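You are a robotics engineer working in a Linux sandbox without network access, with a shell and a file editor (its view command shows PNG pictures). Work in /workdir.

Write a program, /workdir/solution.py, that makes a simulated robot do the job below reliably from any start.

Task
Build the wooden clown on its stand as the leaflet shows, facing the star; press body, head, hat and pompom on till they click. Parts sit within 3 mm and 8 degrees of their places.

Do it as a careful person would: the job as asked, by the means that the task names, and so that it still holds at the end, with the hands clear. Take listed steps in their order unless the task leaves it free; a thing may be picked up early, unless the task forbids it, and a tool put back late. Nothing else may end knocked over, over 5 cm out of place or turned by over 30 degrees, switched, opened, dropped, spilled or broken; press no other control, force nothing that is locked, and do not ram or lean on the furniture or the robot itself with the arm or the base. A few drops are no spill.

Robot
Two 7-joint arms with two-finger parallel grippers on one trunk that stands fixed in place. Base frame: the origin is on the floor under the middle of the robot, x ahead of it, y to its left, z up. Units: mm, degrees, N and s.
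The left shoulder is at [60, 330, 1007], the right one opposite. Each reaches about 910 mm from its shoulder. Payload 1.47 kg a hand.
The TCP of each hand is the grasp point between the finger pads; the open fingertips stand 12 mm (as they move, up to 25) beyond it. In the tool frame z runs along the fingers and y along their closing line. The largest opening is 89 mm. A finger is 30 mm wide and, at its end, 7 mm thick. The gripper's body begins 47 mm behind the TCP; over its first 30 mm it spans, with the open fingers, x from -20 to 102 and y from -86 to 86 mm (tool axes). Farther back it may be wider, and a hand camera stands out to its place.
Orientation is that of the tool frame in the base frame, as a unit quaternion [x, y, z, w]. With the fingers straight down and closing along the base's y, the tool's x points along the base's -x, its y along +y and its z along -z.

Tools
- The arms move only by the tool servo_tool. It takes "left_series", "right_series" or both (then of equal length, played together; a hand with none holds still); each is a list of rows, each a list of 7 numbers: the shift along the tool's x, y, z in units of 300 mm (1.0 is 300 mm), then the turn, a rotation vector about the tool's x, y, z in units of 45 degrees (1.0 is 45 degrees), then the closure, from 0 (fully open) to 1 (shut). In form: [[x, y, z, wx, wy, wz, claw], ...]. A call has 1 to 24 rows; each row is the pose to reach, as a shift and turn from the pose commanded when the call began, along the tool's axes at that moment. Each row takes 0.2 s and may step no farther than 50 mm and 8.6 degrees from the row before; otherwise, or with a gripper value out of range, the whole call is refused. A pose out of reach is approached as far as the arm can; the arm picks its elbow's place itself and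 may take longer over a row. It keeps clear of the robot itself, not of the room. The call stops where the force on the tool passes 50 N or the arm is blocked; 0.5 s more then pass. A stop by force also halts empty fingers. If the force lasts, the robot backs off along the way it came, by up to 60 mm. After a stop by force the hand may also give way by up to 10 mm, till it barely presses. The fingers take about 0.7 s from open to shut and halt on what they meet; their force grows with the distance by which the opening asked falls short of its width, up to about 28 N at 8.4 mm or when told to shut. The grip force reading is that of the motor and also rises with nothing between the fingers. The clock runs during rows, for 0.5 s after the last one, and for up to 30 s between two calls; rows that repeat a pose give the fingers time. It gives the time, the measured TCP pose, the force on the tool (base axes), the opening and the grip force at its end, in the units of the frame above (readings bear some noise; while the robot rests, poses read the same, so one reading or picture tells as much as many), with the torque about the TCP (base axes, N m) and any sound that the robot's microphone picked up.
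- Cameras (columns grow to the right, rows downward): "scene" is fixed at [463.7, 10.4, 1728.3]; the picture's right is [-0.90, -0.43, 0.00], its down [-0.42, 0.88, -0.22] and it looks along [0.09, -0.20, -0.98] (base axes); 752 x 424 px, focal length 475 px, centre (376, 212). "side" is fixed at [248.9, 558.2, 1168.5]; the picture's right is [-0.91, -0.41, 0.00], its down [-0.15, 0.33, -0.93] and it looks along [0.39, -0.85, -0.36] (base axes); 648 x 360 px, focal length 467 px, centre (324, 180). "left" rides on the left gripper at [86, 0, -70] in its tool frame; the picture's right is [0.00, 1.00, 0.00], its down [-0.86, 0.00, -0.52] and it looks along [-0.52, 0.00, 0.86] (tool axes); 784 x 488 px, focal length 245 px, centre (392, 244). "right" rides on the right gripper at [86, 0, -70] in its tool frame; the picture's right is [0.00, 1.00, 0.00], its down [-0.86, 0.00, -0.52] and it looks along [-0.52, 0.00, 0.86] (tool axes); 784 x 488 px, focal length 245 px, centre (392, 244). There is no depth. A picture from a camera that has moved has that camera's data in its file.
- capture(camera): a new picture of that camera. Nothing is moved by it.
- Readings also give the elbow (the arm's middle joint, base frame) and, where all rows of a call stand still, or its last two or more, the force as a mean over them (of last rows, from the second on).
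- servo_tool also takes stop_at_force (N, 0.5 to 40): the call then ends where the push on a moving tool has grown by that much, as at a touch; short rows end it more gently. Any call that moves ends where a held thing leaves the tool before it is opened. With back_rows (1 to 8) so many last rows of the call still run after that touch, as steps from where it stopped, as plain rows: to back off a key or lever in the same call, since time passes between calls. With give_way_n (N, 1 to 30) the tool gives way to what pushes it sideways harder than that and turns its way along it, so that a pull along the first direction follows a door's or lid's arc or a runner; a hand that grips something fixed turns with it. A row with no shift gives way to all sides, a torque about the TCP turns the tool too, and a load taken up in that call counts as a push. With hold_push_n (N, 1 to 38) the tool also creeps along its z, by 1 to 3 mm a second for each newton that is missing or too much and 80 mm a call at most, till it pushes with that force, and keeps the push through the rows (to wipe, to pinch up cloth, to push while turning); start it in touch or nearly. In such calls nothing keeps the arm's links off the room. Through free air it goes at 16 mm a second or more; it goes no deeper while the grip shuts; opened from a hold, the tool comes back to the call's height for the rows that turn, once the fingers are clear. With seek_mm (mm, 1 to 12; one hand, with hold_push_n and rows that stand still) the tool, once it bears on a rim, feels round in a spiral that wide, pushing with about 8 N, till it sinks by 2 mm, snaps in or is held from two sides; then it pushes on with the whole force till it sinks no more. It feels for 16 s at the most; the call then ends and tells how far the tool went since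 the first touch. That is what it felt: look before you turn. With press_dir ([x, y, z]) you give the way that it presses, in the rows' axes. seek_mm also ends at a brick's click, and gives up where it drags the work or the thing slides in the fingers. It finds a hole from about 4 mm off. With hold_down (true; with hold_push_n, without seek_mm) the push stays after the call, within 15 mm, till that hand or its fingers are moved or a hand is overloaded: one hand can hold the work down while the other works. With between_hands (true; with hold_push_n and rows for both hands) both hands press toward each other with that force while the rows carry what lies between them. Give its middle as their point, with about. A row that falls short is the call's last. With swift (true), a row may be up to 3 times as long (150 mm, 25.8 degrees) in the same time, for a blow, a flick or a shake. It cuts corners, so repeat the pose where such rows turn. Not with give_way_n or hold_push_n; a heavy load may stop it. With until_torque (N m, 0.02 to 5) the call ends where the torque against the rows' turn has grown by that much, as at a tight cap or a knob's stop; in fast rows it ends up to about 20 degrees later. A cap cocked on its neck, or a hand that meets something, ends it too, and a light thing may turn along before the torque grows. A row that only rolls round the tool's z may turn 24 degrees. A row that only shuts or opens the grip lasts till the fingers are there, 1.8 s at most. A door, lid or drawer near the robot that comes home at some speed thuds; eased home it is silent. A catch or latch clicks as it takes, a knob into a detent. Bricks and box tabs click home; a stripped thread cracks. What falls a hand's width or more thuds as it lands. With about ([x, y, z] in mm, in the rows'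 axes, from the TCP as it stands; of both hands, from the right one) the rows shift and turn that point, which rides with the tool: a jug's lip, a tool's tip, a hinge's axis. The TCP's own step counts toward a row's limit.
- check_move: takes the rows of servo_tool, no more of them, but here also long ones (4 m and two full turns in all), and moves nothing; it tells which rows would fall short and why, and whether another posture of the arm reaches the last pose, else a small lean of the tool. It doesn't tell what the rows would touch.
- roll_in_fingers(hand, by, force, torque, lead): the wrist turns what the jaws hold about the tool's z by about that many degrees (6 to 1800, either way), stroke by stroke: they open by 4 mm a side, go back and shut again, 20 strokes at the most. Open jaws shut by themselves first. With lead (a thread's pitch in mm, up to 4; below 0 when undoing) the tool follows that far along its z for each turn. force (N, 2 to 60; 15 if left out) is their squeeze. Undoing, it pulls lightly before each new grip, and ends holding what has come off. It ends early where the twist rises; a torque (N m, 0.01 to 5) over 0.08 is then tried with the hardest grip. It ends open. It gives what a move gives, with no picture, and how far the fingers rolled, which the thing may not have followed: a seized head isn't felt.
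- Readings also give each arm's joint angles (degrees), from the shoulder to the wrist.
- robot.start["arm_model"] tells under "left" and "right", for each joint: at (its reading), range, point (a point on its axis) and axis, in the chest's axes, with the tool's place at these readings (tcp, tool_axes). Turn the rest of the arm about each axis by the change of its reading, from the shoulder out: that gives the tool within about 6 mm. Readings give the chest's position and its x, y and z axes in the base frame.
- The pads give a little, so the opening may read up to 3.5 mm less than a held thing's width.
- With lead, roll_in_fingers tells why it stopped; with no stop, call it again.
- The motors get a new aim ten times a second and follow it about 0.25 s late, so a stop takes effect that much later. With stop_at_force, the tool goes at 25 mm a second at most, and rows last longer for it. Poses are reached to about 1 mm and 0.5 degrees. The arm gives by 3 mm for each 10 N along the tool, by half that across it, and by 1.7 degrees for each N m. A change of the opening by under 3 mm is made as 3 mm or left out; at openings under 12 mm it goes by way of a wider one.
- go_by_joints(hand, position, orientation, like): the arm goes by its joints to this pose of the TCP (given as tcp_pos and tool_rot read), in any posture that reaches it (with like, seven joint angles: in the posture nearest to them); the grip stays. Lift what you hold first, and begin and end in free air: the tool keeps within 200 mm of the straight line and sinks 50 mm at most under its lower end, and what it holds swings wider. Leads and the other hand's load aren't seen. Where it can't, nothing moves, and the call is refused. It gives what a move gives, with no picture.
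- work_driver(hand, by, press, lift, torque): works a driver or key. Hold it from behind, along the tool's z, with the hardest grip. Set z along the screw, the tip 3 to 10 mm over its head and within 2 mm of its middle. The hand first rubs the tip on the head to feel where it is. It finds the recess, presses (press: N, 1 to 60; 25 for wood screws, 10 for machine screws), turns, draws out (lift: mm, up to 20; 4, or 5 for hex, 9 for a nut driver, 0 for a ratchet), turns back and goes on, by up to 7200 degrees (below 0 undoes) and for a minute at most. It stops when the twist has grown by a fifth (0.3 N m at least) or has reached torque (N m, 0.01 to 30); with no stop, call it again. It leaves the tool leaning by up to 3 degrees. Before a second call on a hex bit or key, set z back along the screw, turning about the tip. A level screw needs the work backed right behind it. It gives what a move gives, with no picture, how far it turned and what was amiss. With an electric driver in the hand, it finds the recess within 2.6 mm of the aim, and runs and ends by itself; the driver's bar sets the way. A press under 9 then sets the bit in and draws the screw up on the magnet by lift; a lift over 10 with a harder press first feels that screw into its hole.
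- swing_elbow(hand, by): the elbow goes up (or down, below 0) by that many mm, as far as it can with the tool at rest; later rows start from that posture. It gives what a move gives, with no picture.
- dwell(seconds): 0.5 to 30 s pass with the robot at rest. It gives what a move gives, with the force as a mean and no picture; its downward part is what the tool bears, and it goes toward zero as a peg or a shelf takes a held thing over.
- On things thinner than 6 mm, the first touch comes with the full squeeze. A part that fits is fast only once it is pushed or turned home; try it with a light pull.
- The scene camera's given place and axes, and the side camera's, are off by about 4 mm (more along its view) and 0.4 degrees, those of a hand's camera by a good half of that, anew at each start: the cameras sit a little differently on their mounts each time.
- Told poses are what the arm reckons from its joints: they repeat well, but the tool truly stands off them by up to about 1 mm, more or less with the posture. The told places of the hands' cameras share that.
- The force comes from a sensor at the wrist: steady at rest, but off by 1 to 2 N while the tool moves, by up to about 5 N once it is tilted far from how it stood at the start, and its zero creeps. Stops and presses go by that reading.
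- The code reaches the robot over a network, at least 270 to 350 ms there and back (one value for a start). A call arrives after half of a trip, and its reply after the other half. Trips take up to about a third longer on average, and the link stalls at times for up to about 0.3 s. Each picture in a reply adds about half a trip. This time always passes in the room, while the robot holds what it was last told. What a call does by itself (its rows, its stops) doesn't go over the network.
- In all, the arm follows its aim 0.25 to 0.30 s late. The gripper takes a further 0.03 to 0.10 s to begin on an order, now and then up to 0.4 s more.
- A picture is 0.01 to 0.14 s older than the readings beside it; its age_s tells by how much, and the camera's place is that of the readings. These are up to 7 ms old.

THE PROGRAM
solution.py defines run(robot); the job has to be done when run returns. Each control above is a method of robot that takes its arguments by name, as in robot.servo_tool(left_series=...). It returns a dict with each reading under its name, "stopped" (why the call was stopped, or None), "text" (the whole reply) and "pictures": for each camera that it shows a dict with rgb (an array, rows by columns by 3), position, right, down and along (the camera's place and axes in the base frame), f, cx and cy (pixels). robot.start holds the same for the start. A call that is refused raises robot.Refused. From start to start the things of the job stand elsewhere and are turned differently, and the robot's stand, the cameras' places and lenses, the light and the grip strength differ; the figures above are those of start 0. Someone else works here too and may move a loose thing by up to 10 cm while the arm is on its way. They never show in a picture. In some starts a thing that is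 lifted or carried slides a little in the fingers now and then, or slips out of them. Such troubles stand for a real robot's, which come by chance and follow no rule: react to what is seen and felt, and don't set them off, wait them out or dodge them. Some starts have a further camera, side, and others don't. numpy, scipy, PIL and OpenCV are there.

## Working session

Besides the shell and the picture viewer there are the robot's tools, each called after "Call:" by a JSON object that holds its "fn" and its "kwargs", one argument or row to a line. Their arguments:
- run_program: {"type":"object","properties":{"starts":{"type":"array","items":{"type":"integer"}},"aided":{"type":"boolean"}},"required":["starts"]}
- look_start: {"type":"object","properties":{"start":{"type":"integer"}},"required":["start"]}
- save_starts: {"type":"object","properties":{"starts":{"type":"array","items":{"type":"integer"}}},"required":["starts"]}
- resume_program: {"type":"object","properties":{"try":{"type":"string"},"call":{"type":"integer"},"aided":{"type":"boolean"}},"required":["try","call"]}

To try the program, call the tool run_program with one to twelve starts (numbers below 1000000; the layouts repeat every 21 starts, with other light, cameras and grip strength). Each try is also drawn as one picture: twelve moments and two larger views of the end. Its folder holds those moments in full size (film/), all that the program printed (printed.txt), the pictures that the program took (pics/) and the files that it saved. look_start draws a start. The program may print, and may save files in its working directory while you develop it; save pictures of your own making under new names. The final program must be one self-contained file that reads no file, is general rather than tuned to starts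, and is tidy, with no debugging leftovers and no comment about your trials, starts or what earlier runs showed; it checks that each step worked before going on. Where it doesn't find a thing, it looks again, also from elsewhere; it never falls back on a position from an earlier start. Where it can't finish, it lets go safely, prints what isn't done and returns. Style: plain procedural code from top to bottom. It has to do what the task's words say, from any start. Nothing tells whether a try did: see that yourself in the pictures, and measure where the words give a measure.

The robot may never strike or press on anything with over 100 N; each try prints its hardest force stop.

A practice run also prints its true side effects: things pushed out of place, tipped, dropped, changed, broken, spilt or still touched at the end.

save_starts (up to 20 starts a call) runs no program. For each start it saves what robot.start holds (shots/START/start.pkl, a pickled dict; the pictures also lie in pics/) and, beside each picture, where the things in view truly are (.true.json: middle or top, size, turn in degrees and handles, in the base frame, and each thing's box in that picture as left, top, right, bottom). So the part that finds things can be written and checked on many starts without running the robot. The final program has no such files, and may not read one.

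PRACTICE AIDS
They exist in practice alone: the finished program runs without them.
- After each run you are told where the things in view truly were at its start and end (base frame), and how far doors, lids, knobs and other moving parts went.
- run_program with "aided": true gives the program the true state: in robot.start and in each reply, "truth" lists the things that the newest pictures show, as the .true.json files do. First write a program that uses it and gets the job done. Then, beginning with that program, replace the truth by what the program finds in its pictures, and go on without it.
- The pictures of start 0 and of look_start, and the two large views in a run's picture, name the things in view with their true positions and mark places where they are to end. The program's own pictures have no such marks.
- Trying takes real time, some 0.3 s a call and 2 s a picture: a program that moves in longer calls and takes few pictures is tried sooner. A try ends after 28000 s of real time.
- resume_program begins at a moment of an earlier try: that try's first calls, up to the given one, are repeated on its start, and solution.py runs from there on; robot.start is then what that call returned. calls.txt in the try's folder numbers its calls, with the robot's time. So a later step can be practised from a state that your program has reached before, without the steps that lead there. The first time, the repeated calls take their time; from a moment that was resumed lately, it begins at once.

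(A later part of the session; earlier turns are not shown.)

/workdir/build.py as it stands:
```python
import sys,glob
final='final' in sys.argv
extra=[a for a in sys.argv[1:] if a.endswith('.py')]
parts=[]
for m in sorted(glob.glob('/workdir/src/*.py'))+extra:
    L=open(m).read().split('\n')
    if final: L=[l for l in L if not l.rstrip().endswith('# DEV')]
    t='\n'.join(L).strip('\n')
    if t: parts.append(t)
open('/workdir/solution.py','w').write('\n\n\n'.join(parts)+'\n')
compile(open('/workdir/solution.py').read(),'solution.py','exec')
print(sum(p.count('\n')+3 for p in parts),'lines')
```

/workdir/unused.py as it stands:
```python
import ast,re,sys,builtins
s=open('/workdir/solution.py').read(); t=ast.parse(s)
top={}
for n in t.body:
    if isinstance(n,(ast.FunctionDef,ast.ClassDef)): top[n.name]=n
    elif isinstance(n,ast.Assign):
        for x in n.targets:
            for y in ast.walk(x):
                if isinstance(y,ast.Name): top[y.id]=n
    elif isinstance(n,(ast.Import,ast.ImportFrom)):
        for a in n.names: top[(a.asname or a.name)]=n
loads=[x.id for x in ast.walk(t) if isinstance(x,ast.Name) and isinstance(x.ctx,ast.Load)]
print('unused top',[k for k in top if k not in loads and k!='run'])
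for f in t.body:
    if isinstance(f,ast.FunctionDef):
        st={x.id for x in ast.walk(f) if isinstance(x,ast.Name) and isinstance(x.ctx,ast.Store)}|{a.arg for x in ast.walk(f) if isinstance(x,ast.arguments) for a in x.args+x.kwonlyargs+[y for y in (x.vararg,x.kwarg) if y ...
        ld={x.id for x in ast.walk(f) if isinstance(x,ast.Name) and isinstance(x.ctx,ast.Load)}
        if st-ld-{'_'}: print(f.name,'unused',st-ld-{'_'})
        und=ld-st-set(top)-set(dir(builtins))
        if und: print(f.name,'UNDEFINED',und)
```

Call:
{"fn": "run_program", "kwargs": {
  "starts": [169,170,171,172,173,174,175,176,177,178,179,180]
}}

```text
start 169: the program ran to its end; ended at 1779 s after 1006 calls; force stops 0; side effects: none; picture: runs/041_start169/film.png
truly, at the start (base frame, mm): doll stand middle [677.0, -168.0, 777.0], turned -107.0 degrees; clown shoe middle [760.0, -48.0, 747.0], turned -97.0 degrees; ankle frill middle [784.0, -197.0, 744.0], turned 35.0 degrees; striped leg bead middle [535.0, -209.0, 752.0], turned 138.0 degrees; clown arm middle [537.0, -249.0, 752.0], turned -148.0 degrees; clown shoe middle [581.0, -70.0, 747.0], turned 67.0 degrees; ankle frill middle [698.0, -68.0, 744.0], turned 155.0 degrees; striped leg bead middle [561.0, 91.0, 752.0], turned -44.0 degrees; clown arm middle [676.0, -383.0, 750.0], turned -13.0 degrees; neck ruff middle [534.0, -343.0, 744.0], turned 154.0 degrees; yarn hair ring middle [777.0, -475.0, 744.0], turned -125.0 degrees; wooden balloon middle [725.0, 17.0, 801.0], turned -90.0 degrees; clown body middle [672.0, -472.0, 759.0], turned 106.0 degrees; clown head middle [775.0, -343.0, 756.0], turned -22.0 degrees; clown hat middle [605.0, -387.0, 756.0], turned 151.0 degrees; pompom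 middle [654.0, -292.0, 748.0], turned 61.0 degrees
truly, at the end (base frame, mm): doll stand middle [674.0, -168.0, 777.0], turned -107.0 degrees; clown shoe middle [660.0, -180.0, 760.0], turned -107.0 degrees; ankle frill middle [670.0, -182.0, 771.0], turned -150.0 degrees; striped leg bead middle [679.0, -154.0, 787.0], turned -79.0 degrees; clown arm middle [663.0, -204.0, 840.0], turned -108.0 degrees; clown shoe middle [669.0, -151.0, 760.0], turned -106.0 degrees; ankle frill middle [679.0, -154.0, 771.0], turned 144.0 degrees; striped leg bead middle [670.0, -182.0, 787.0], turned -54.0 degrees; clown arm middle [686.0, -133.0, 840.0], turned 69.0 degrees; neck ruff middle [674.0, -168.0, 857.0], turned -74.0 degrees; yarn hair ring middle [675.0, -168.0, 905.0], turned 30.0 degrees; wooden balloon middle [692.0, -215.0, 800.0], turned 55.0 degrees; clown body middle [674.0, -168.0, 837.0], turned -108.0 degrees; clown head middle [671.0, -167.0, 891.0], turned -108.0 degrees; clown hat middle [674.0, -168.0, 926.0], turned 179.0 degrees; pompom middle [674.0, -168.0, 943.0], turned 67.0 degrees
the bead slipped out of the right hand
the body is not where it was
the clown is built

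start 170: the program ran to its end; ended at 1903 s after 1077 calls; force stops 0; side effects: none; picture: runs/041_start170/film.png
truly, at the start (base frame, mm): doll stand middle [680.0, -122.0, 777.0], turned -96.0 degrees; clown shoe middle [568.0, 151.0, 747.0], turned 13.0 degrees; ankle frill middle [528.0, -79.0, 744.0], turned 133.0 degrees; striped leg bead middle [815.0, 58.0, 752.0], turned -47.0 degrees; clown arm middle [615.0, -28.0, 750.0], turned 7.0 degrees; clown shoe middle [545.0, -156.0, 747.0], turned -36.0 degrees; ankle frill middle [582.0, -44.0, 744.0], turned 42.0 degrees; striped leg bead middle [682.0, -5.0, 752.0], turned -60.0 degrees; clown arm middle [726.0, -37.0, 750.0], turned -46.0 degrees; neck ruff middle [578.0, -306.0, 744.0], turned -85.0 degrees; yarn hair ring middle [585.0, -232.0, 744.0], turned -106.0 degrees; wooden balloon middle [725.0, 67.0, 801.0], turned -90.0 degrees; clown body middle [758.0, -255.0, 759.0], turned 90.0 degrees; clown head middle [713.0, -326.0, 756.0], turned 66.0 degrees; clown hat middle [548.0, -388.0, 756.0], turned 32.0 degrees; pompom middle [648.0, 124.0, 748.0], turned 103.0 degrees
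truly, at the end (base frame, mm): doll stand middle [679.0, -121.0, 777.0], turned -96.0 degrees; clown shoe middle [671.0, -105.0, 760.0], turned -97.0 degrees; ankle frill middle [677.0, -136.0, 771.0], turned 45.0 degrees; striped leg bead middle [680.0, -107.0, 787.0], turned -167.0 degrees; clown arm middle [683.0, -84.0, 840.0], turned 84.0 degrees; clown shoe middle [668.0, -135.0, 760.0], turned -96.0 degrees; ankle frill middle [681.0, -106.0, 771.0], turned -53.0 degrees; striped leg bead middle [677.0, -136.0, 787.0], turned 73.0 degrees; clown arm middle [674.0, -158.0, 840.0], turned -98.0 degrees; neck ruff middle [679.0, -121.0, 857.0], turned 53.0 degrees; yarn hair ring middle [679.0, -121.0, 905.0], turned -56.0 degrees; wooden balloon middle [699.0, -168.0, 800.0], turned 23.0 degrees; clown body middle [679.0, -121.0, 837.0], turned -97.0 degrees; clown head middle [676.0, -121.0, 891.0], turned -98.0 degrees; clown hat middle [679.0, -121.0, 926.0], turned 117.0 degrees; pompom middle [680.0, -121.0, 943.0], turned 60.0 degrees
the arm slipped out of the right hand
the clown is built

start 171: the program ran to its end; ended at 1898 s after 1070 calls; force stops 0; side effects: none; picture: runs/041_start171/film.png
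truly, at the start (base frame, mm): doll stand middle [700.0, -95.0, 777.0], turned -90.0 degrees; clown shoe middle [631.0, -101.0, 747.0], turned 0.0 degrees; ankle frill middle [499.0, -104.0, 744.0], turned 89.0 degrees; striped leg bead middle [550.0, -195.0, 752.0], turned 173.0 degrees; clown arm middle [573.0, 175.0, 745.0], turned 116.0 degrees; clown shoe middle [777.0, 5.0, 747.0], turned 13.0 degrees; ankle frill middle [790.0, -111.0, 744.0], turned 124.0 degrees; striped leg bead middle [698.0, -230.0, 752.0], turned 25.0 degrees; clown arm middle [610.0, 106.0, 747.0], turned -3.0 degrees; neck ruff middle [688.0, -403.0, 744.0], turned -39.0 degrees; yarn hair ring middle [759.0, -294.0, 744.0], turned -136.0 degrees; wooden balloon middle [725.0, 67.0, 801.0], turned -90.0 degrees; clown body middle [571.0, -117.0, 759.0], turned 178.0 degrees; clown head middle [776.0, -229.0, 756.0], turned -41.0 degrees; clown hat middle [616.0, -296.0, 756.0], turned -162.0 degrees; pompom middle [764.0, -372.0, 748.0], turned 48.0 degrees
truly, at the end (base frame, mm): doll stand middle [700.0, -96.0, 777.0], turned -91.0 degrees; clown shoe middle [690.0, -81.0, 760.0], turned -91.0 degrees; ankle frill middle [700.0, -111.0, 771.0], turned -160.0 degrees; striped leg bead middle [700.0, -81.0, 787.0], turned 24.0 degrees; clown arm middle [698.0, -134.0, 840.0], turned -94.0 degrees; clown shoe middle [690.0, -111.0, 760.0], turned -90.0 degrees; ankle frill middle [700.0, -82.0, 771.0], turned 162.0 degrees; striped leg bead middle [700.0, -112.0, 787.0], turned -11.0 degrees; clown arm middle [701.0, -58.0, 840.0], turned 88.0 degrees; neck ruff middle [700.0, -96.0, 857.0], turned 24.0 degrees; yarn hair ring middle [700.0, -96.0, 905.0], turned -96.0 degrees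; wooden balloon middle [727.0, -138.0, 800.0], turned 19.0 degrees; clown body middle [700.0, -96.0, 837.0], turned -91.0 degrees; clown head middle [697.0, -96.0, 891.0], turned -91.0 degrees; clown hat middle [700.0, -96.0, 926.0], turned -64.0 degrees; pompom middle [700.0, -96.0, 943.0], turned 119.0 degrees
the left hand got no hold of the arm
the head has slid in the fingers
the clown is built

start 172: the program ran to its end; ended at 1667 s after 1035 calls; force stops 0; side effects: none; picture: runs/041_start172/film.png
truly, at the start (base frame, mm): doll stand middle [698.0, -105.0, 777.0], turned 173.0 degrees; clown shoe middle [524.0, 100.0, 747.0], turned 141.0 degrees; ankle frill middle [537.0, -43.0, 744.0], turned -142.0 degrees; striped leg bead middle [692.0, 136.0, 752.0], turned -63.0 degrees; clown arm middle [759.0, 50.0, 750.0], turned -176.0 degrees; clown shoe middle [829.0, -401.0, 747.0], turned 166.0 degrees; ankle frill middle [581.0, -315.0, 744.0], turned 121.0 degrees; striped leg bead middle [569.0, 165.0, 752.0], turned 154.0 degrees; clown arm middle [636.0, -38.0, 750.0], turned 73.0 degrees; neck ruff middle [539.0, -379.0, 744.0], turned -173.0 degrees; yarn hair ring middle [551.0, -180.0, 744.0], turned 29.0 degrees; wooden balloon middle [725.0, 67.0, 801.0], turned -90.0 degrees; clown body middle [674.0, -209.0, 759.0], turned 86.0 degrees; clown head middle [765.0, -288.0, 756.0], turned -108.0 degrees; clown hat middle [658.0, -382.0, 756.0], turned -40.0 degrees; pompom middle [796.0, -59.0, 748.0], turned 101.0 degrees
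truly, at the end (base frame, mm): doll stand middle [709.0, -110.0, 777.0], turned 174.0 degrees; clown shoe middle [725.0, -102.0, 760.0], turned 174.0 degrees; ankle frill middle [724.0, -112.0, 771.0], turned -167.0 degrees; striped leg bead middle [724.0, -112.0, 787.0], turned -94.0 degrees; clown arm middle [672.0, -105.0, 840.0], turned 170.0 degrees; clown shoe middle [695.0, -99.0, 760.0], turned 175.0 degrees; ankle frill middle [694.0, -109.0, 771.0], turned 176.0 degrees; striped leg bead middle [694.0, -109.0, 787.0], turned 94.0 degrees; clown arm middle [746.0, -115.0, 840.0], turned -8.0 degrees; neck ruff middle [709.0, -110.0, 857.0], turned -109.0 degrees; yarn hair ring middle [709.0, -110.0, 905.0], turned 34.0 degrees; wooden balloon middle [661.0, -132.0, 800.0], turned -8.0 degrees; clown body middle [709.0, -110.0, 837.0], turned 174.0 degrees; clown head middle [709.0, -108.0, 891.0], turned 175.0 degrees; clown hat middle [710.0, -111.0, 926.0], turned 34.0 degrees; pompom middle [710.0, -111.0, 943.0], turned 66.0 degrees
the bead is not where it was
the clown is built

start 173: the program ran to its end; ended at 2270 s after 1226 calls; force stops 0; side effects: none; picture: runs/041_start173/film.png
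truly, at the start (base frame, mm): doll stand middle [669.0, -18.0, 777.0], turned -80.0 degrees; clown shoe middle [545.0, -324.0, 747.0], turned 89.0 degrees; ankle frill middle [781.0, -59.0, 744.0], turned -60.0 degrees; striped leg bead middle [673.0, 180.0, 752.0], turned -120.0 degrees; clown arm middle [569.0, 57.0, 750.0], turned 125.0 degrees; clown shoe middle [797.0, -199.0, 747.0], turned 175.0 degrees; ankle frill middle [743.0, -185.0, 744.0], turned 81.0 degrees; striped leg bead middle [576.0, 176.0, 752.0], turned 77.0 degrees; clown arm middle [774.0, 105.0, 745.0], turned 171.0 degrees; neck ruff middle [613.0, -143.0, 744.0], turned 21.0 degrees; yarn hair ring middle [566.0, -216.0, 744.0], turned -176.0 degrees; wooden balloon middle [725.0, 117.0, 801.0], turned -90.0 degrees; clown body middle [643.0, -296.0, 759.0], turned -94.0 degrees; clown head middle [750.0, -292.0, 756.0], turned -152.0 degrees; clown hat middle [765.0, -110.0, 756.0], turned -74.0 degrees; pompom middle [588.0, 53.0, 748.0], turned 108.0 degrees
truly, at the end (base frame, mm): doll stand middle [672.0, -19.0, 777.0], turned -80.0 degrees; clown shoe middle [660.0, -6.0, 760.0], turned -80.0 degrees; ankle frill middle [669.0, -5.0, 771.0], turned -15.0 degrees; striped leg bead middle [669.0, -4.0, 787.0], turned 94.0 degrees; clown arm middle [678.0, -56.0, 840.0], turned -81.0 degrees; clown shoe middle [665.0, -35.0, 760.0], turned -80.0 degrees; ankle frill middle [675.0, -34.0, 771.0], turned -168.0 degrees; striped leg bead middle [675.0, -34.0, 787.0], turned 94.0 degrees; clown arm middle [665.0, 18.0, 840.0], turned 100.0 degrees; neck ruff middle [671.0, -19.0, 857.0], turned 134.0 degrees; yarn hair ring middle [672.0, -20.0, 905.0], turned -58.0 degrees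; wooden balloon middle [709.0, -51.0, 800.0], turned 4.0 degrees; clown body middle [672.0, -19.0, 837.0], turned -80.0 degrees; clown head middle [669.0, -20.0, 891.0], turned -80.0 degrees; clown hat middle [672.0, -19.0, 926.0], turned -145.0 degrees; pompom middle [672.0, -19.0, 943.0], turned 113.0 degrees
the shoe slipped out of the right hand
the shoe slipped out of the left hand
the shoe has slid in the fingers
the arm has slid in the fingers
the clown is built

start 174: the program ran to its end; ended at 1874 s after 1021 calls; force stops 0; side effects: none; picture: runs/041_start174/film.png
truly, at the start (base frame, mm): doll stand middle [726.0, -87.0, 777.0], turned -112.0 degrees; clown shoe middle [730.0, 54.0, 747.0], turned -53.0 degrees; ankle frill middle [539.0, 210.0, 744.0], turned -160.0 degrees; striped leg bead middle [622.0, 188.0, 752.0], turned 95.0 degrees; clown arm middle [551.0, 17.0, 751.0], turned -8.0 degrees; clown shoe middle [792.0, 56.0, 747.0], turned -134.0 degrees; ankle frill middle [599.0, -30.0, 744.0], turned -104.0 degrees; striped leg bead middle [769.0, -213.0, 752.0], turned -173.0 degrees; clown arm middle [566.0, -17.0, 752.0], turned 114.0 degrees; neck ruff middle [584.0, -174.0, 744.0], turned -121.0 degrees; yarn hair ring middle [620.0, -385.0, 744.0], turned -45.0 degrees; wooden balloon middle [725.0, 117.0, 801.0], turned -90.0 degrees; clown body middle [717.0, -344.0, 759.0], turned 173.0 degrees; clown head middle [555.0, -270.0, 756.0], turned 72.0 degrees; clown hat middle [657.0, -219.0, 756.0], turned 1.0 degrees; pompom middle [674.0, 47.0, 748.0], turned -152.0 degrees
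truly, at the end (base frame, mm): doll stand middle [722.0, -89.0, 777.0], turned -114.0 degrees; clown shoe middle [707.0, -98.0, 760.0], turned -113.0 degrees; ankle frill middle [716.0, -102.0, 771.0], turned 128.0 degrees; striped leg bead middle [716.0, -102.0, 787.0], turned 125.0 degrees; clown arm middle [738.0, -55.0, 840.0], turned 64.0 degrees; clown shoe middle [719.0, -71.0, 760.0], turned -114.0 degrees; ankle frill middle [728.0, -75.0, 771.0], turned -30.0 degrees; striped leg bead middle [728.0, -75.0, 787.0], turned -92.0 degrees; clown arm middle [707.0, -124.0, 840.0], turned -114.0 degrees; neck ruff middle [721.0, -89.0, 857.0], turned 5.0 degrees; yarn hair ring middle [722.0, -89.0, 905.0], turned 64.0 degrees; wooden balloon middle [733.0, -136.0, 800.0], turned 3.0 degrees; clown body middle [722.0, -89.0, 837.0], turned -113.0 degrees; clown head middle [719.0, -88.0, 891.0], turned -114.0 degrees; clown hat middle [722.0, -89.0, 926.0], turned 95.0 degrees; pompom middle [722.0, -89.0, 943.0], turned -103.0 degrees
the bead is not where it was
the clown is built

start 175: the program ran to its end; ended at 2414 s after 1327 calls; force stops 0; side effects: none; picture: runs/041_start175/film.png
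truly, at the start (base frame, mm): doll stand middle [631.0, -70.0, 777.0], turned 158.0 degrees; clown shoe middle [518.0, -112.0, 747.0], turned -65.0 degrees; ankle frill middle [632.0, -171.0, 744.0], turned -98.0 degrees; striped leg bead middle [592.0, 30.0, 752.0], turned -10.0 degrees; clown arm middle [530.0, 112.0, 745.0], turned -9.0 degrees; clown shoe middle [768.0, -54.0, 747.0], turned -170.0 degrees; ankle frill middle [755.0, -305.0, 744.0], turned 45.0 degrees; striped leg bead middle [781.0, -168.0, 752.0], turned -26.0 degrees; clown arm middle [639.0, 124.0, 750.0], turned 70.0 degrees; neck ruff middle [527.0, -270.0, 744.0], turned -81.0 degrees; yarn hair ring middle [539.0, -342.0, 744.0], turned -176.0 degrees; wooden balloon middle [725.0, 67.0, 801.0], turned -90.0 degrees; clown body middle [790.0, 21.0, 759.0], turned -2.0 degrees; clown head middle [606.0, -265.0, 756.0], turned 174.0 degrees; clown hat middle [705.0, -173.0, 756.0], turned 108.0 degrees; pompom middle [715.0, -390.0, 748.0], turned -99.0 degrees
truly, at the end (base frame, mm): doll stand middle [622.0, -68.0, 777.0], turned 156.0 degrees; clown shoe middle [612.0, -53.0, 760.0], turned 157.0 degrees; ankle frill middle [609.0, -63.0, 771.0], turned -9.0 degrees; striped leg bead middle [608.0, -62.0, 787.0], turned -142.0 degrees; clown arm middle [657.0, -83.0, 840.0], turned -23.0 degrees; clown shoe middle [640.0, -65.0, 760.0], turned 156.0 degrees; ankle frill middle [636.0, -74.0, 771.0], turned -51.0 degrees; striped leg bead middle [636.0, -74.0, 787.0], turned -121.0 degrees; clown arm middle [588.0, -54.0, 840.0], turned 158.0 degrees; neck ruff middle [622.0, -68.0, 857.0], turned -59.0 degrees; yarn hair ring middle [622.0, -67.0, 905.0], turned -44.0 degrees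; wooden balloon middle [576.0, -75.0, 800.0], turned -49.0 degrees; clown body middle [622.0, -68.0, 837.0], turned 156.0 degrees; clown head middle [623.0, -65.0, 891.0], turned 157.0 degrees; clown hat middle [622.0, -68.0, 926.0], turned 53.0 degrees; pompom middle [622.0, -68.0, 943.0], turned 52.0 degrees
the right hand got no hold of the shoe
the arm missed its peg
the head has slid in the fingers
the stand is not where it was
the clown is built

start 176: the program ran to its end; ended at 1949 s after 1061 calls; force stops 0; side effects: none; picture: runs/041_start176/film.png
truly, at the start (base frame, mm): doll stand middle [700.0, -45.0, 777.0], turned -90.0 degrees; clown shoe middle [532.0, -30.0, 747.0], turned -112.0 degrees; ankle frill middle [757.0, 46.0, 744.0], turned 51.0 degrees; striped leg bead middle [603.0, -167.0, 752.0], turned -131.0 degrees; clown arm middle [629.0, -257.0, 745.0], turned 43.0 degrees; clown shoe middle [668.0, -142.0, 747.0], turned 74.0 degrees; ankle frill middle [665.0, 190.0, 744.0], turned 106.0 degrees; striped leg bead middle [616.0, 52.0, 752.0], turned -128.0 degrees; clown arm middle [578.0, -12.0, 745.0], turned 38.0 degrees; neck ruff middle [762.0, -195.0, 744.0], turned -171.0 degrees; yarn hair ring middle [597.0, -34.0, 744.0], turned -3.0 degrees; wooden balloon middle [725.0, 117.0, 801.0], turned -90.0 degrees; clown body middle [637.0, -326.0, 759.0], turned -154.0 degrees; clown head middle [772.0, -46.0, 756.0], turned -122.0 degrees; clown hat middle [750.0, -295.0, 756.0], turned 22.0 degrees; pompom middle [510.0, 89.0, 748.0], turned 103.0 degrees
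truly, at the end (base frame, mm): doll stand middle [701.0, -46.0, 777.0], turned -90.0 degrees; clown shoe middle [691.0, -60.0, 760.0], turned -90.0 degrees; ankle frill middle [702.0, -30.0, 771.0], turned 118.0 degrees; striped leg bead middle [701.0, -31.0, 787.0], turned -96.0 degrees; clown arm middle [702.0, -83.0, 840.0], turned -88.0 degrees; clown shoe middle [691.0, -30.0, 760.0], turned -91.0 degrees; ankle frill middle [701.0, -61.0, 771.0], turned 149.0 degrees; striped leg bead middle [701.0, -61.0, 787.0], turned -101.0 degrees; clown arm middle [702.0, -8.0, 840.0], turned 88.0 degrees; neck ruff middle [701.0, -45.0, 857.0], turned -108.0 degrees; yarn hair ring middle [701.0, -46.0, 905.0], turned 36.0 degrees; wooden balloon middle [730.0, -84.0, 800.0], turned 1.0 degrees; clown body middle [701.0, -46.0, 837.0], turned -90.0 degrees; clown head middle [698.0, -46.0, 891.0], turned -90.0 degrees; clown hat middle [701.0, -45.0, 926.0], turned 133.0 degrees; pompom middle [701.0, -45.0, 943.0], turned 48.0 degrees
the head has slid in the fingers
the head has slid in the fingers
the hair is not where it was
the clown is built

start 177: the program ran to its end; ended at 2067 s after 1113 calls; force stops 0; side effects: none; picture: runs/041_start177/film.png
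truly, at the start (base frame, mm): doll stand middle [706.0, -52.0, 777.0], turned -92.0 degrees; clown shoe middle [568.0, -361.0, 747.0], turned 70.0 degrees; ankle frill middle [596.0, -208.0, 744.0], turned 27.0 degrees; striped leg bead middle [629.0, -121.0, 752.0], turned 100.0 degrees; clown arm middle [756.0, 69.0, 745.0], turned -135.0 degrees; clown shoe middle [705.0, -143.0, 747.0], turned 89.0 degrees; ankle frill middle [527.0, -141.0, 744.0], turned -56.0 degrees; striped leg bead middle [567.0, -58.0, 752.0], turned -111.0 degrees; clown arm middle [586.0, 179.0, 750.0], turned 4.0 degrees; neck ruff middle [681.0, -313.0, 744.0], turned 120.0 degrees; yarn hair ring middle [785.0, -309.0, 744.0], turned 75.0 degrees; wooden balloon middle [725.0, 117.0, 801.0], turned -90.0 degrees; clown body middle [815.0, -104.0, 759.0], turned 149.0 degrees; clown head middle [702.0, -185.0, 756.0], turned 73.0 degrees; clown hat middle [774.0, -240.0, 756.0], turned 171.0 degrees; pompom middle [628.0, 41.0, 748.0], turned -1.0 degrees
truly, at the end (base frame, mm): doll stand middle [702.0, -53.0, 777.0], turned -93.0 degrees; clown shoe middle [691.0, -68.0, 760.0], turned -92.0 degrees; ankle frill middle [703.0, -39.0, 771.0], turned 52.0 degrees; striped leg bead middle [702.0, -68.0, 787.0], turned 106.0 degrees; clown arm middle [700.0, -91.0, 840.0], turned -93.0 degrees; clown shoe middle [693.0, -38.0, 760.0], turned -93.0 degrees; ankle frill middle [702.0, -69.0, 771.0], turned -91.0 degrees; striped leg bead middle [703.0, -39.0, 787.0], turned -59.0 degrees; clown arm middle [705.0, -16.0, 840.0], turned 84.0 degrees; neck ruff middle [702.0, -54.0, 857.0], turned -107.0 degrees; yarn hair ring middle [701.0, -53.0, 905.0], turned 140.0 degrees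; wooden balloon middle [732.0, -95.0, 800.0], turned 1.0 degrees; clown body middle [702.0, -53.0, 837.0], turned -93.0 degrees; clown head middle [699.0, -53.0, 891.0], turned -92.0 degrees; clown hat middle [702.0, -53.0, 926.0], turned -118.0 degrees; pompom middle [702.0, -53.0, 944.0], turned 59.0 degrees
the shoe slipped out of the right hand
the clown is built

start 178: the program ran to its end; ended at 1875 s after 1115 calls; force stops 0; side effects: none; picture: runs/041_start178/film.png
truly, at the start (base frame, mm): doll stand middle [698.0, -131.0, 777.0], turned -89.0 degrees; clown shoe middle [577.0, -15.0, 747.0], turned -2.0 degrees; ankle frill middle [563.0, -169.0, 744.0], turned 151.0 degrees; striped leg bead middle [522.0, -66.0, 752.0], turned -155.0 degrees; clown arm middle [715.0, 70.0, 750.0], turned 127.0 degrees; clown shoe middle [544.0, -218.0, 747.0], turned -102.0 degrees; ankle frill middle [597.0, -88.0, 744.0], turned -163.0 degrees; striped leg bead middle [806.0, -165.0, 752.0], turned -71.0 degrees; clown arm middle [646.0, 143.0, 757.0], turned -36.0 degrees; neck ruff middle [725.0, -369.0, 744.0], turned -32.0 degrees; yarn hair ring middle [742.0, -237.0, 744.0], turned 69.0 degrees; wooden balloon middle [725.0, 117.0, 801.0], turned -90.0 degrees; clown body middle [819.0, -14.0, 759.0], turned 102.0 degrees; clown head middle [531.0, -317.0, 756.0], turned 96.0 degrees; clown hat middle [643.0, -262.0, 756.0], turned -94.0 degrees; pompom middle [646.0, 197.0, 748.0], turned -110.0 degrees
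truly, at the end (base frame, mm): doll stand middle [701.0, -135.0, 777.0], turned -89.0 degrees; clown shoe middle [691.0, -121.0, 760.0], turned -89.0 degrees; ankle frill middle [702.0, -150.0, 771.0], turned -2.0 degrees; striped leg bead middle [701.0, -149.0, 787.0], turned 176.0 degrees; clown arm middle [700.0, -97.0, 840.0], turned 92.0 degrees; clown shoe middle [691.0, -150.0, 760.0], turned -89.0 degrees; ankle frill middle [701.0, -120.0, 771.0], turned -176.0 degrees; striped leg bead middle [701.0, -120.0, 787.0], turned -16.0 degrees; clown arm middle [701.0, -172.0, 840.0], turned -90.0 degrees; neck ruff middle [701.0, -134.0, 857.0], turned 73.0 degrees; yarn hair ring middle [702.0, -135.0, 905.0], turned 40.0 degrees; wooden balloon middle [732.0, -180.0, 800.0], turned -17.0 degrees; clown body middle [701.0, -135.0, 837.0], turned -89.0 degrees; clown head middle [698.0, -135.0, 891.0], turned -87.0 degrees; clown hat middle [701.0, -135.0, 926.0], turned -77.0 degrees; pompom middle [701.0, -136.0, 943.0], turned -119.0 degrees
the arm has slid in the fingers
no free way for the right arm
the clown is built

start 179: the program ran to its end; ended at 1786 s after 1003 calls; force stops 0; side effects: none; picture: runs/041_start179/film.png
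truly, at the start (base frame, mm): doll stand middle [700.0, -45.0, 777.0], turned -90.0 degrees; clown shoe middle [763.0, -186.0, 747.0], turned 120.0 degrees; ankle frill middle [664.0, -151.0, 744.0], turned -113.0 degrees; striped leg bead middle [590.0, 185.0, 752.0], turned -82.0 degrees; clown arm middle [754.0, -59.0, 747.0], turned -122.0 degrees; clown shoe middle [586.0, -151.0, 747.0], turned -167.0 degrees; ankle frill middle [535.0, 23.0, 744.0], turned 159.0 degrees; striped leg bead middle [597.0, -4.0, 752.0], turned 143.0 degrees; clown arm middle [585.0, -51.0, 752.0], turned 134.0 degrees; neck ruff middle [554.0, -269.0, 744.0], turned 174.0 degrees; yarn hair ring middle [683.0, -335.0, 744.0], turned -179.0 degrees; wooden balloon middle [725.0, 117.0, 801.0], turned -90.0 degrees; clown body middle [782.0, 8.0, 759.0], turned -7.0 degrees; clown head middle [782.0, -335.0, 756.0], turned -26.0 degrees; clown hat middle [693.0, -225.0, 756.0], turned -114.0 degrees; pompom middle [763.0, -232.0, 748.0], turned 107.0 degrees
truly, at the end (base frame, mm): doll stand middle [701.0, -46.0, 777.0], turned -90.0 degrees; clown shoe middle [691.0, -30.0, 760.0], turned -90.0 degrees; ankle frill middle [701.0, -30.0, 771.0], turned -121.0 degrees; striped leg bead middle [701.0, -30.0, 787.0], turned -10.0 degrees; clown arm middle [700.0, -8.0, 840.0], turned 91.0 degrees; clown shoe middle [691.0, -61.0, 760.0], turned -90.0 degrees; ankle frill middle [701.0, -61.0, 771.0], turned 141.0 degrees; striped leg bead middle [701.0, -60.0, 787.0], turned -59.0 degrees; clown arm middle [700.0, -83.0, 840.0], turned -90.0 degrees; neck ruff middle [700.0, -46.0, 857.0], turned -17.0 degrees; yarn hair ring middle [701.0, -46.0, 905.0], turned -88.0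 degrees; wooden balloon middle [732.0, -84.0, 800.0], turned 5.0 degrees; clown body middle [701.0, -46.0, 837.0], turned -90.0 degrees; clown head middle [698.0, -46.0, 891.0], turned -91.0 degrees; clown hat middle [701.0, -45.0, 926.0], turned 27.0 degrees; pompom middle [701.0, -45.0, 943.0], turned 163.0 degrees
the arm slipped out of the right hand
the clown is built

start 180: the program ran to its end; ended at 1710 s after 961 calls; force stops 0; side effects: none; picture: runs/041_start180/film.png
truly, at the start (base frame, mm): doll stand middle [700.0, -145.0, 777.0], turned -90.0 degrees; clown shoe middle [776.0, -308.0, 747.0], turned -132.0 degrees; ankle frill middle [650.0, -52.0, 744.0], turned -60.0 degrees; striped leg bead middle [560.0, 121.0, 752.0], turned -8.0 degrees; clown arm middle [613.0, -110.0, 745.0], turned 32.0 degrees; clown shoe middle [805.0, -83.0, 747.0], turned 122.0 degrees; ankle frill middle [565.0, -444.0, 744.0], turned -180.0 degrees; striped leg bead middle [594.0, -215.0, 752.0], turned -74.0 degrees; clown arm middle [747.0, -229.0, 745.0], turned 134.0 degrees; neck ruff middle [626.0, -293.0, 744.0], turned -80.0 degrees; yarn hair ring middle [798.0, -166.0, 744.0], turned -35.0 degrees; wooden balloon middle [725.0, 17.0, 801.0], turned -90.0 degrees; clown body middle [654.0, -451.0, 759.0], turned -116.0 degrees; clown head middle [560.0, -306.0, 756.0], turned 2.0 degrees; clown hat middle [573.0, -162.0, 756.0], turned 29.0 degrees; pompom middle [693.0, -51.0, 748.0], turned 95.0 degrees
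truly, at the end (base frame, mm): doll stand middle [700.0, -146.0, 777.0], turned -90.0 degrees; clown shoe middle [690.0, -131.0, 760.0], turned -90.0 degrees; ankle frill middle [701.0, -131.0, 771.0], turned -80.0 degrees; striped leg bead middle [701.0, -131.0, 787.0], turned 7.0 degrees; clown arm middle [700.0, -184.0, 840.0], turned -89.0 degrees; clown shoe middle [690.0, -161.0, 760.0], turned -90.0 degrees; ankle frill middle [700.0, -161.0, 771.0], turned 41.0 degrees; striped leg bead middle [700.0, -161.0, 787.0], turned -105.0 degrees; clown arm middle [701.0, -108.0, 840.0], turned 89.0 degrees; neck ruff middle [700.0, -146.0, 857.0], turned 157.0 degrees; yarn hair ring middle [700.0, -146.0, 905.0], turned -102.0 degrees; wooden balloon middle [732.0, -191.0, 800.0], turned 44.0 degrees; clown body middle [700.0, -146.0, 837.0], turned -90.0 degrees; clown head middle [697.0, -146.0, 891.0], turned -90.0 degrees; clown hat middle [700.0, -146.0, 926.0], turned -124.0 degrees; pompom middle [700.0, -146.0, 943.0], turned 153.0 degrees
the clown is built
```

```bash
cd /workdir; ./py build.py final; cp solution.py final_042.py; ls runs/041_start178 | grep -v "^p[0-9]"; for r in runs/041_*; do echo "-- $r $(grep -c STOPPED $r/log.txt) stops"; grep -h "HEARD\|STOPPED\|EXCEPTION" $r/log.txt | grep -vi "click" | grep -v "touch\|stop_at_force\|the push" | cut -c1-160 | head -6; done; grep -h "SETBACK no free" -B12 runs/041_start178/log.txt | cut -c1-170
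```

```text
3018 lines
calls.txt
film
film.png
log.txt
pics
printed.txt
solution.py
-- runs/041_start169 0 stops
[872|135] HEARD  snap
[1386|216] HEARD  snap
[1538|232] HEARD  snap
[1638|243] HEARD  snap
-- runs/041_start170 0 stops
[736|125] HEARD  snap
[1407|230] HEARD  snap
[1580|248] HEARD  snap
[1688|260] HEARD  snap
-- runs/041_start171 0 stops
[727|104] HEARD  snap
[1406|214] HEARD  snap
[1557|230] HEARD  snap
[1658|240] HEARD  snap
-- runs/041_start172 0 stops
[658|96] HEARD  snap
[1246|172] HEARD  snap
[1394|189] HEARD  snap
[1499|200] HEARD  snap
-- runs/041_start173 0 stops
[1032|176] HEARD  snap
[1788|315] HEARD  snap
[1943|338] HEARD  snap
[2047|348] HEARD  snap
-- runs/041_start174 0 stops
[858|133] HEARD  snap
[1418|218] HEARD  snap
[1604|242] HEARD  snap
[1714|252] HEARD  snap
-- runs/041_start175 0 stops
[806|117] HEARD  snap
[1674|262] HEARD  snap
[1940|298] HEARD  snap
[2042|311] HEARD  snap
-- runs/041_start176 0 stops
[794|183] HEARD  snap
[1299|297] HEARD  snap
[1495|322] HEARD  snap
[1602|335] HEARD  snap
-- runs/041_start177 0 stops
[928|150] HEARD  snap
[1483|223] HEARD  snap
[1648|244] HEARD  snap
[1756|255] HEARD  snap
-- runs/041_start178 0 stops
[712|125] HEARD  snap
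[1292|215] HEARD  snap
[1485|238] HEARD  snap
[1590|248] HEARD  snap
-- runs/041_start179 0 stops
[816|152] HEARD  snap
[1383|247] HEARD  snap
[1528|261] HEARD  snap
[1623|270] HEARD  snap
-- runs/041_start180 0 stops
[799|132] HEARD  snap
[1300|214] HEARD  snap
[1456|236] HEARD  snap
[1564|250] HEARD  snap
[1682|266] still there? balloon support 0.90 of 128 moved [ 0.4 -0.3  0.2] [-0.3 -0.8 -0.1] 
[1684|266] glide right [679.5 120.9 808.1] err [-0.2  0.5 -0.6] F [ 0.2 -0.1 -0.3] w 26.9 
[1686|266] glide right [706.8 118.3 790.5] err [-0.2 -0.2  0.2] F [ 0.4 -0.1 -0.5] w 26.9 
[1688|266] glide right [706.9 118.6 790.9] err [0.1 0.3 0.4] F [ 0.2  0.4 -0.3] w 4.8 
[1688|266] gripped balloon opening 4.8 of 4.9
[1689|266] glide right [705.2 120.9 789.8] err [ 0.2  0.2 -0.2] F [ 0.1  0.3 -0.3] w 4.8 
[1691|266] glide right [704.7 120.4 824.4] err [-0.7 -0.5 -0.4] F [ 0.3 -0.1 -0.6] w 4.8 
[1691|266] picture p231 right balloon pick
[1691|266]   rival score 1.52 support 0.87 against 1.53 0.88 
[1691|266]   rival score 1.56 support 0.91 against 1.53 0.88 
[1691|266] hold balloon 1 support 0.88 of 105 score 1.53 shift [-0.1  0.2 -1.5] turn [0.4 0.3 0.5]    
[1691|266] == balloon mount right tilt 60 width 4.9
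[1691|274] SETBACK no free way for the right arm
```

View /workdir/runs/041_start175/film.png

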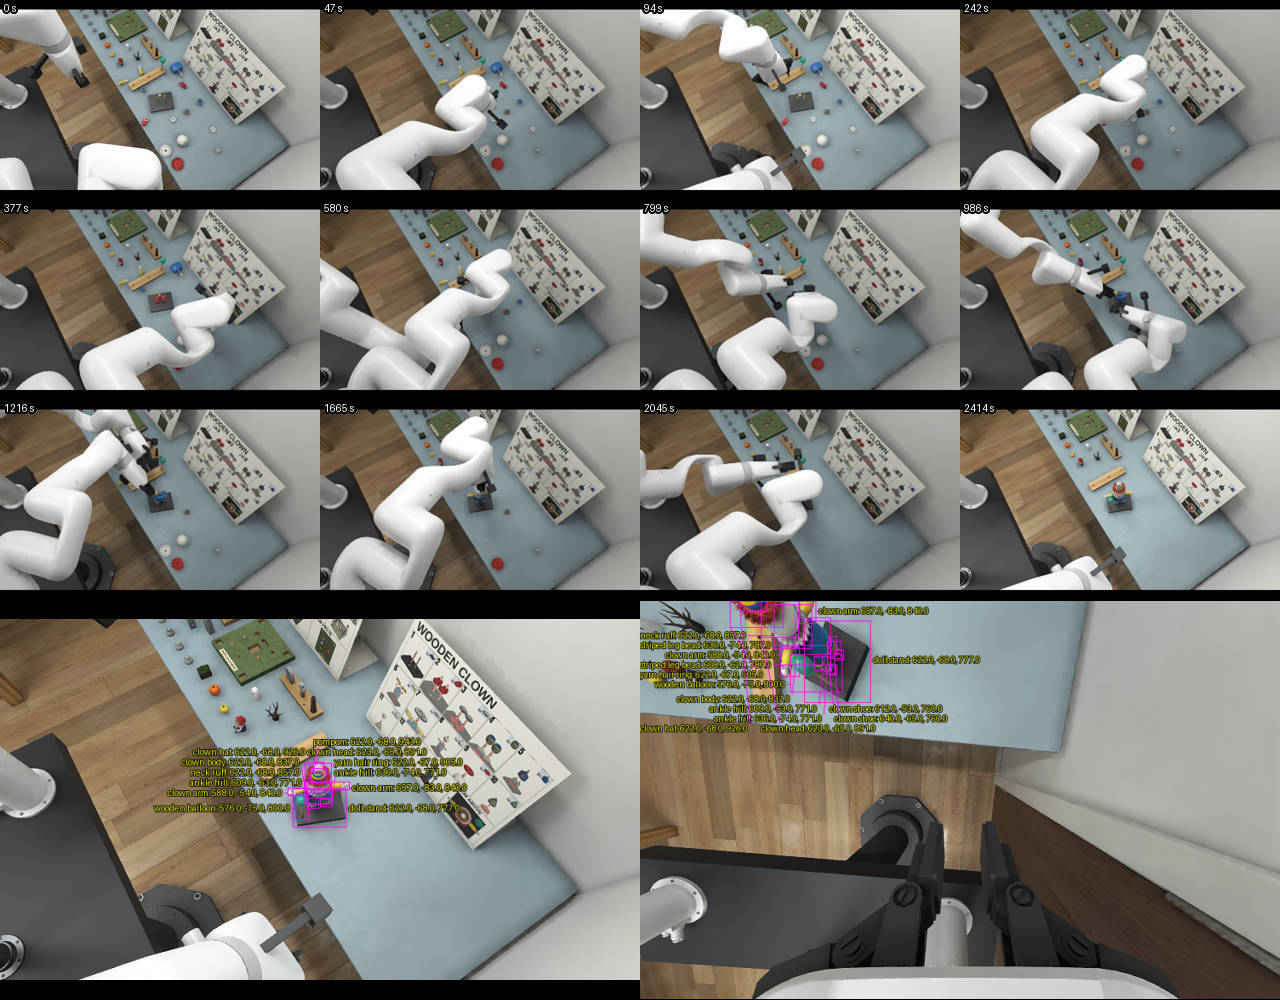

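```bash
cd /workdir && ./py unused.py; grep -n "DEV\|[^.]log(\|pickle\|[^_]open(" solution.py; awk 'length>120' solution.py | wc -l; cmp solution.py final_042.py && echo final; rm -rf runs/024_* runs/039_* runs/040_*
```

```text
unused top []
0
final
```

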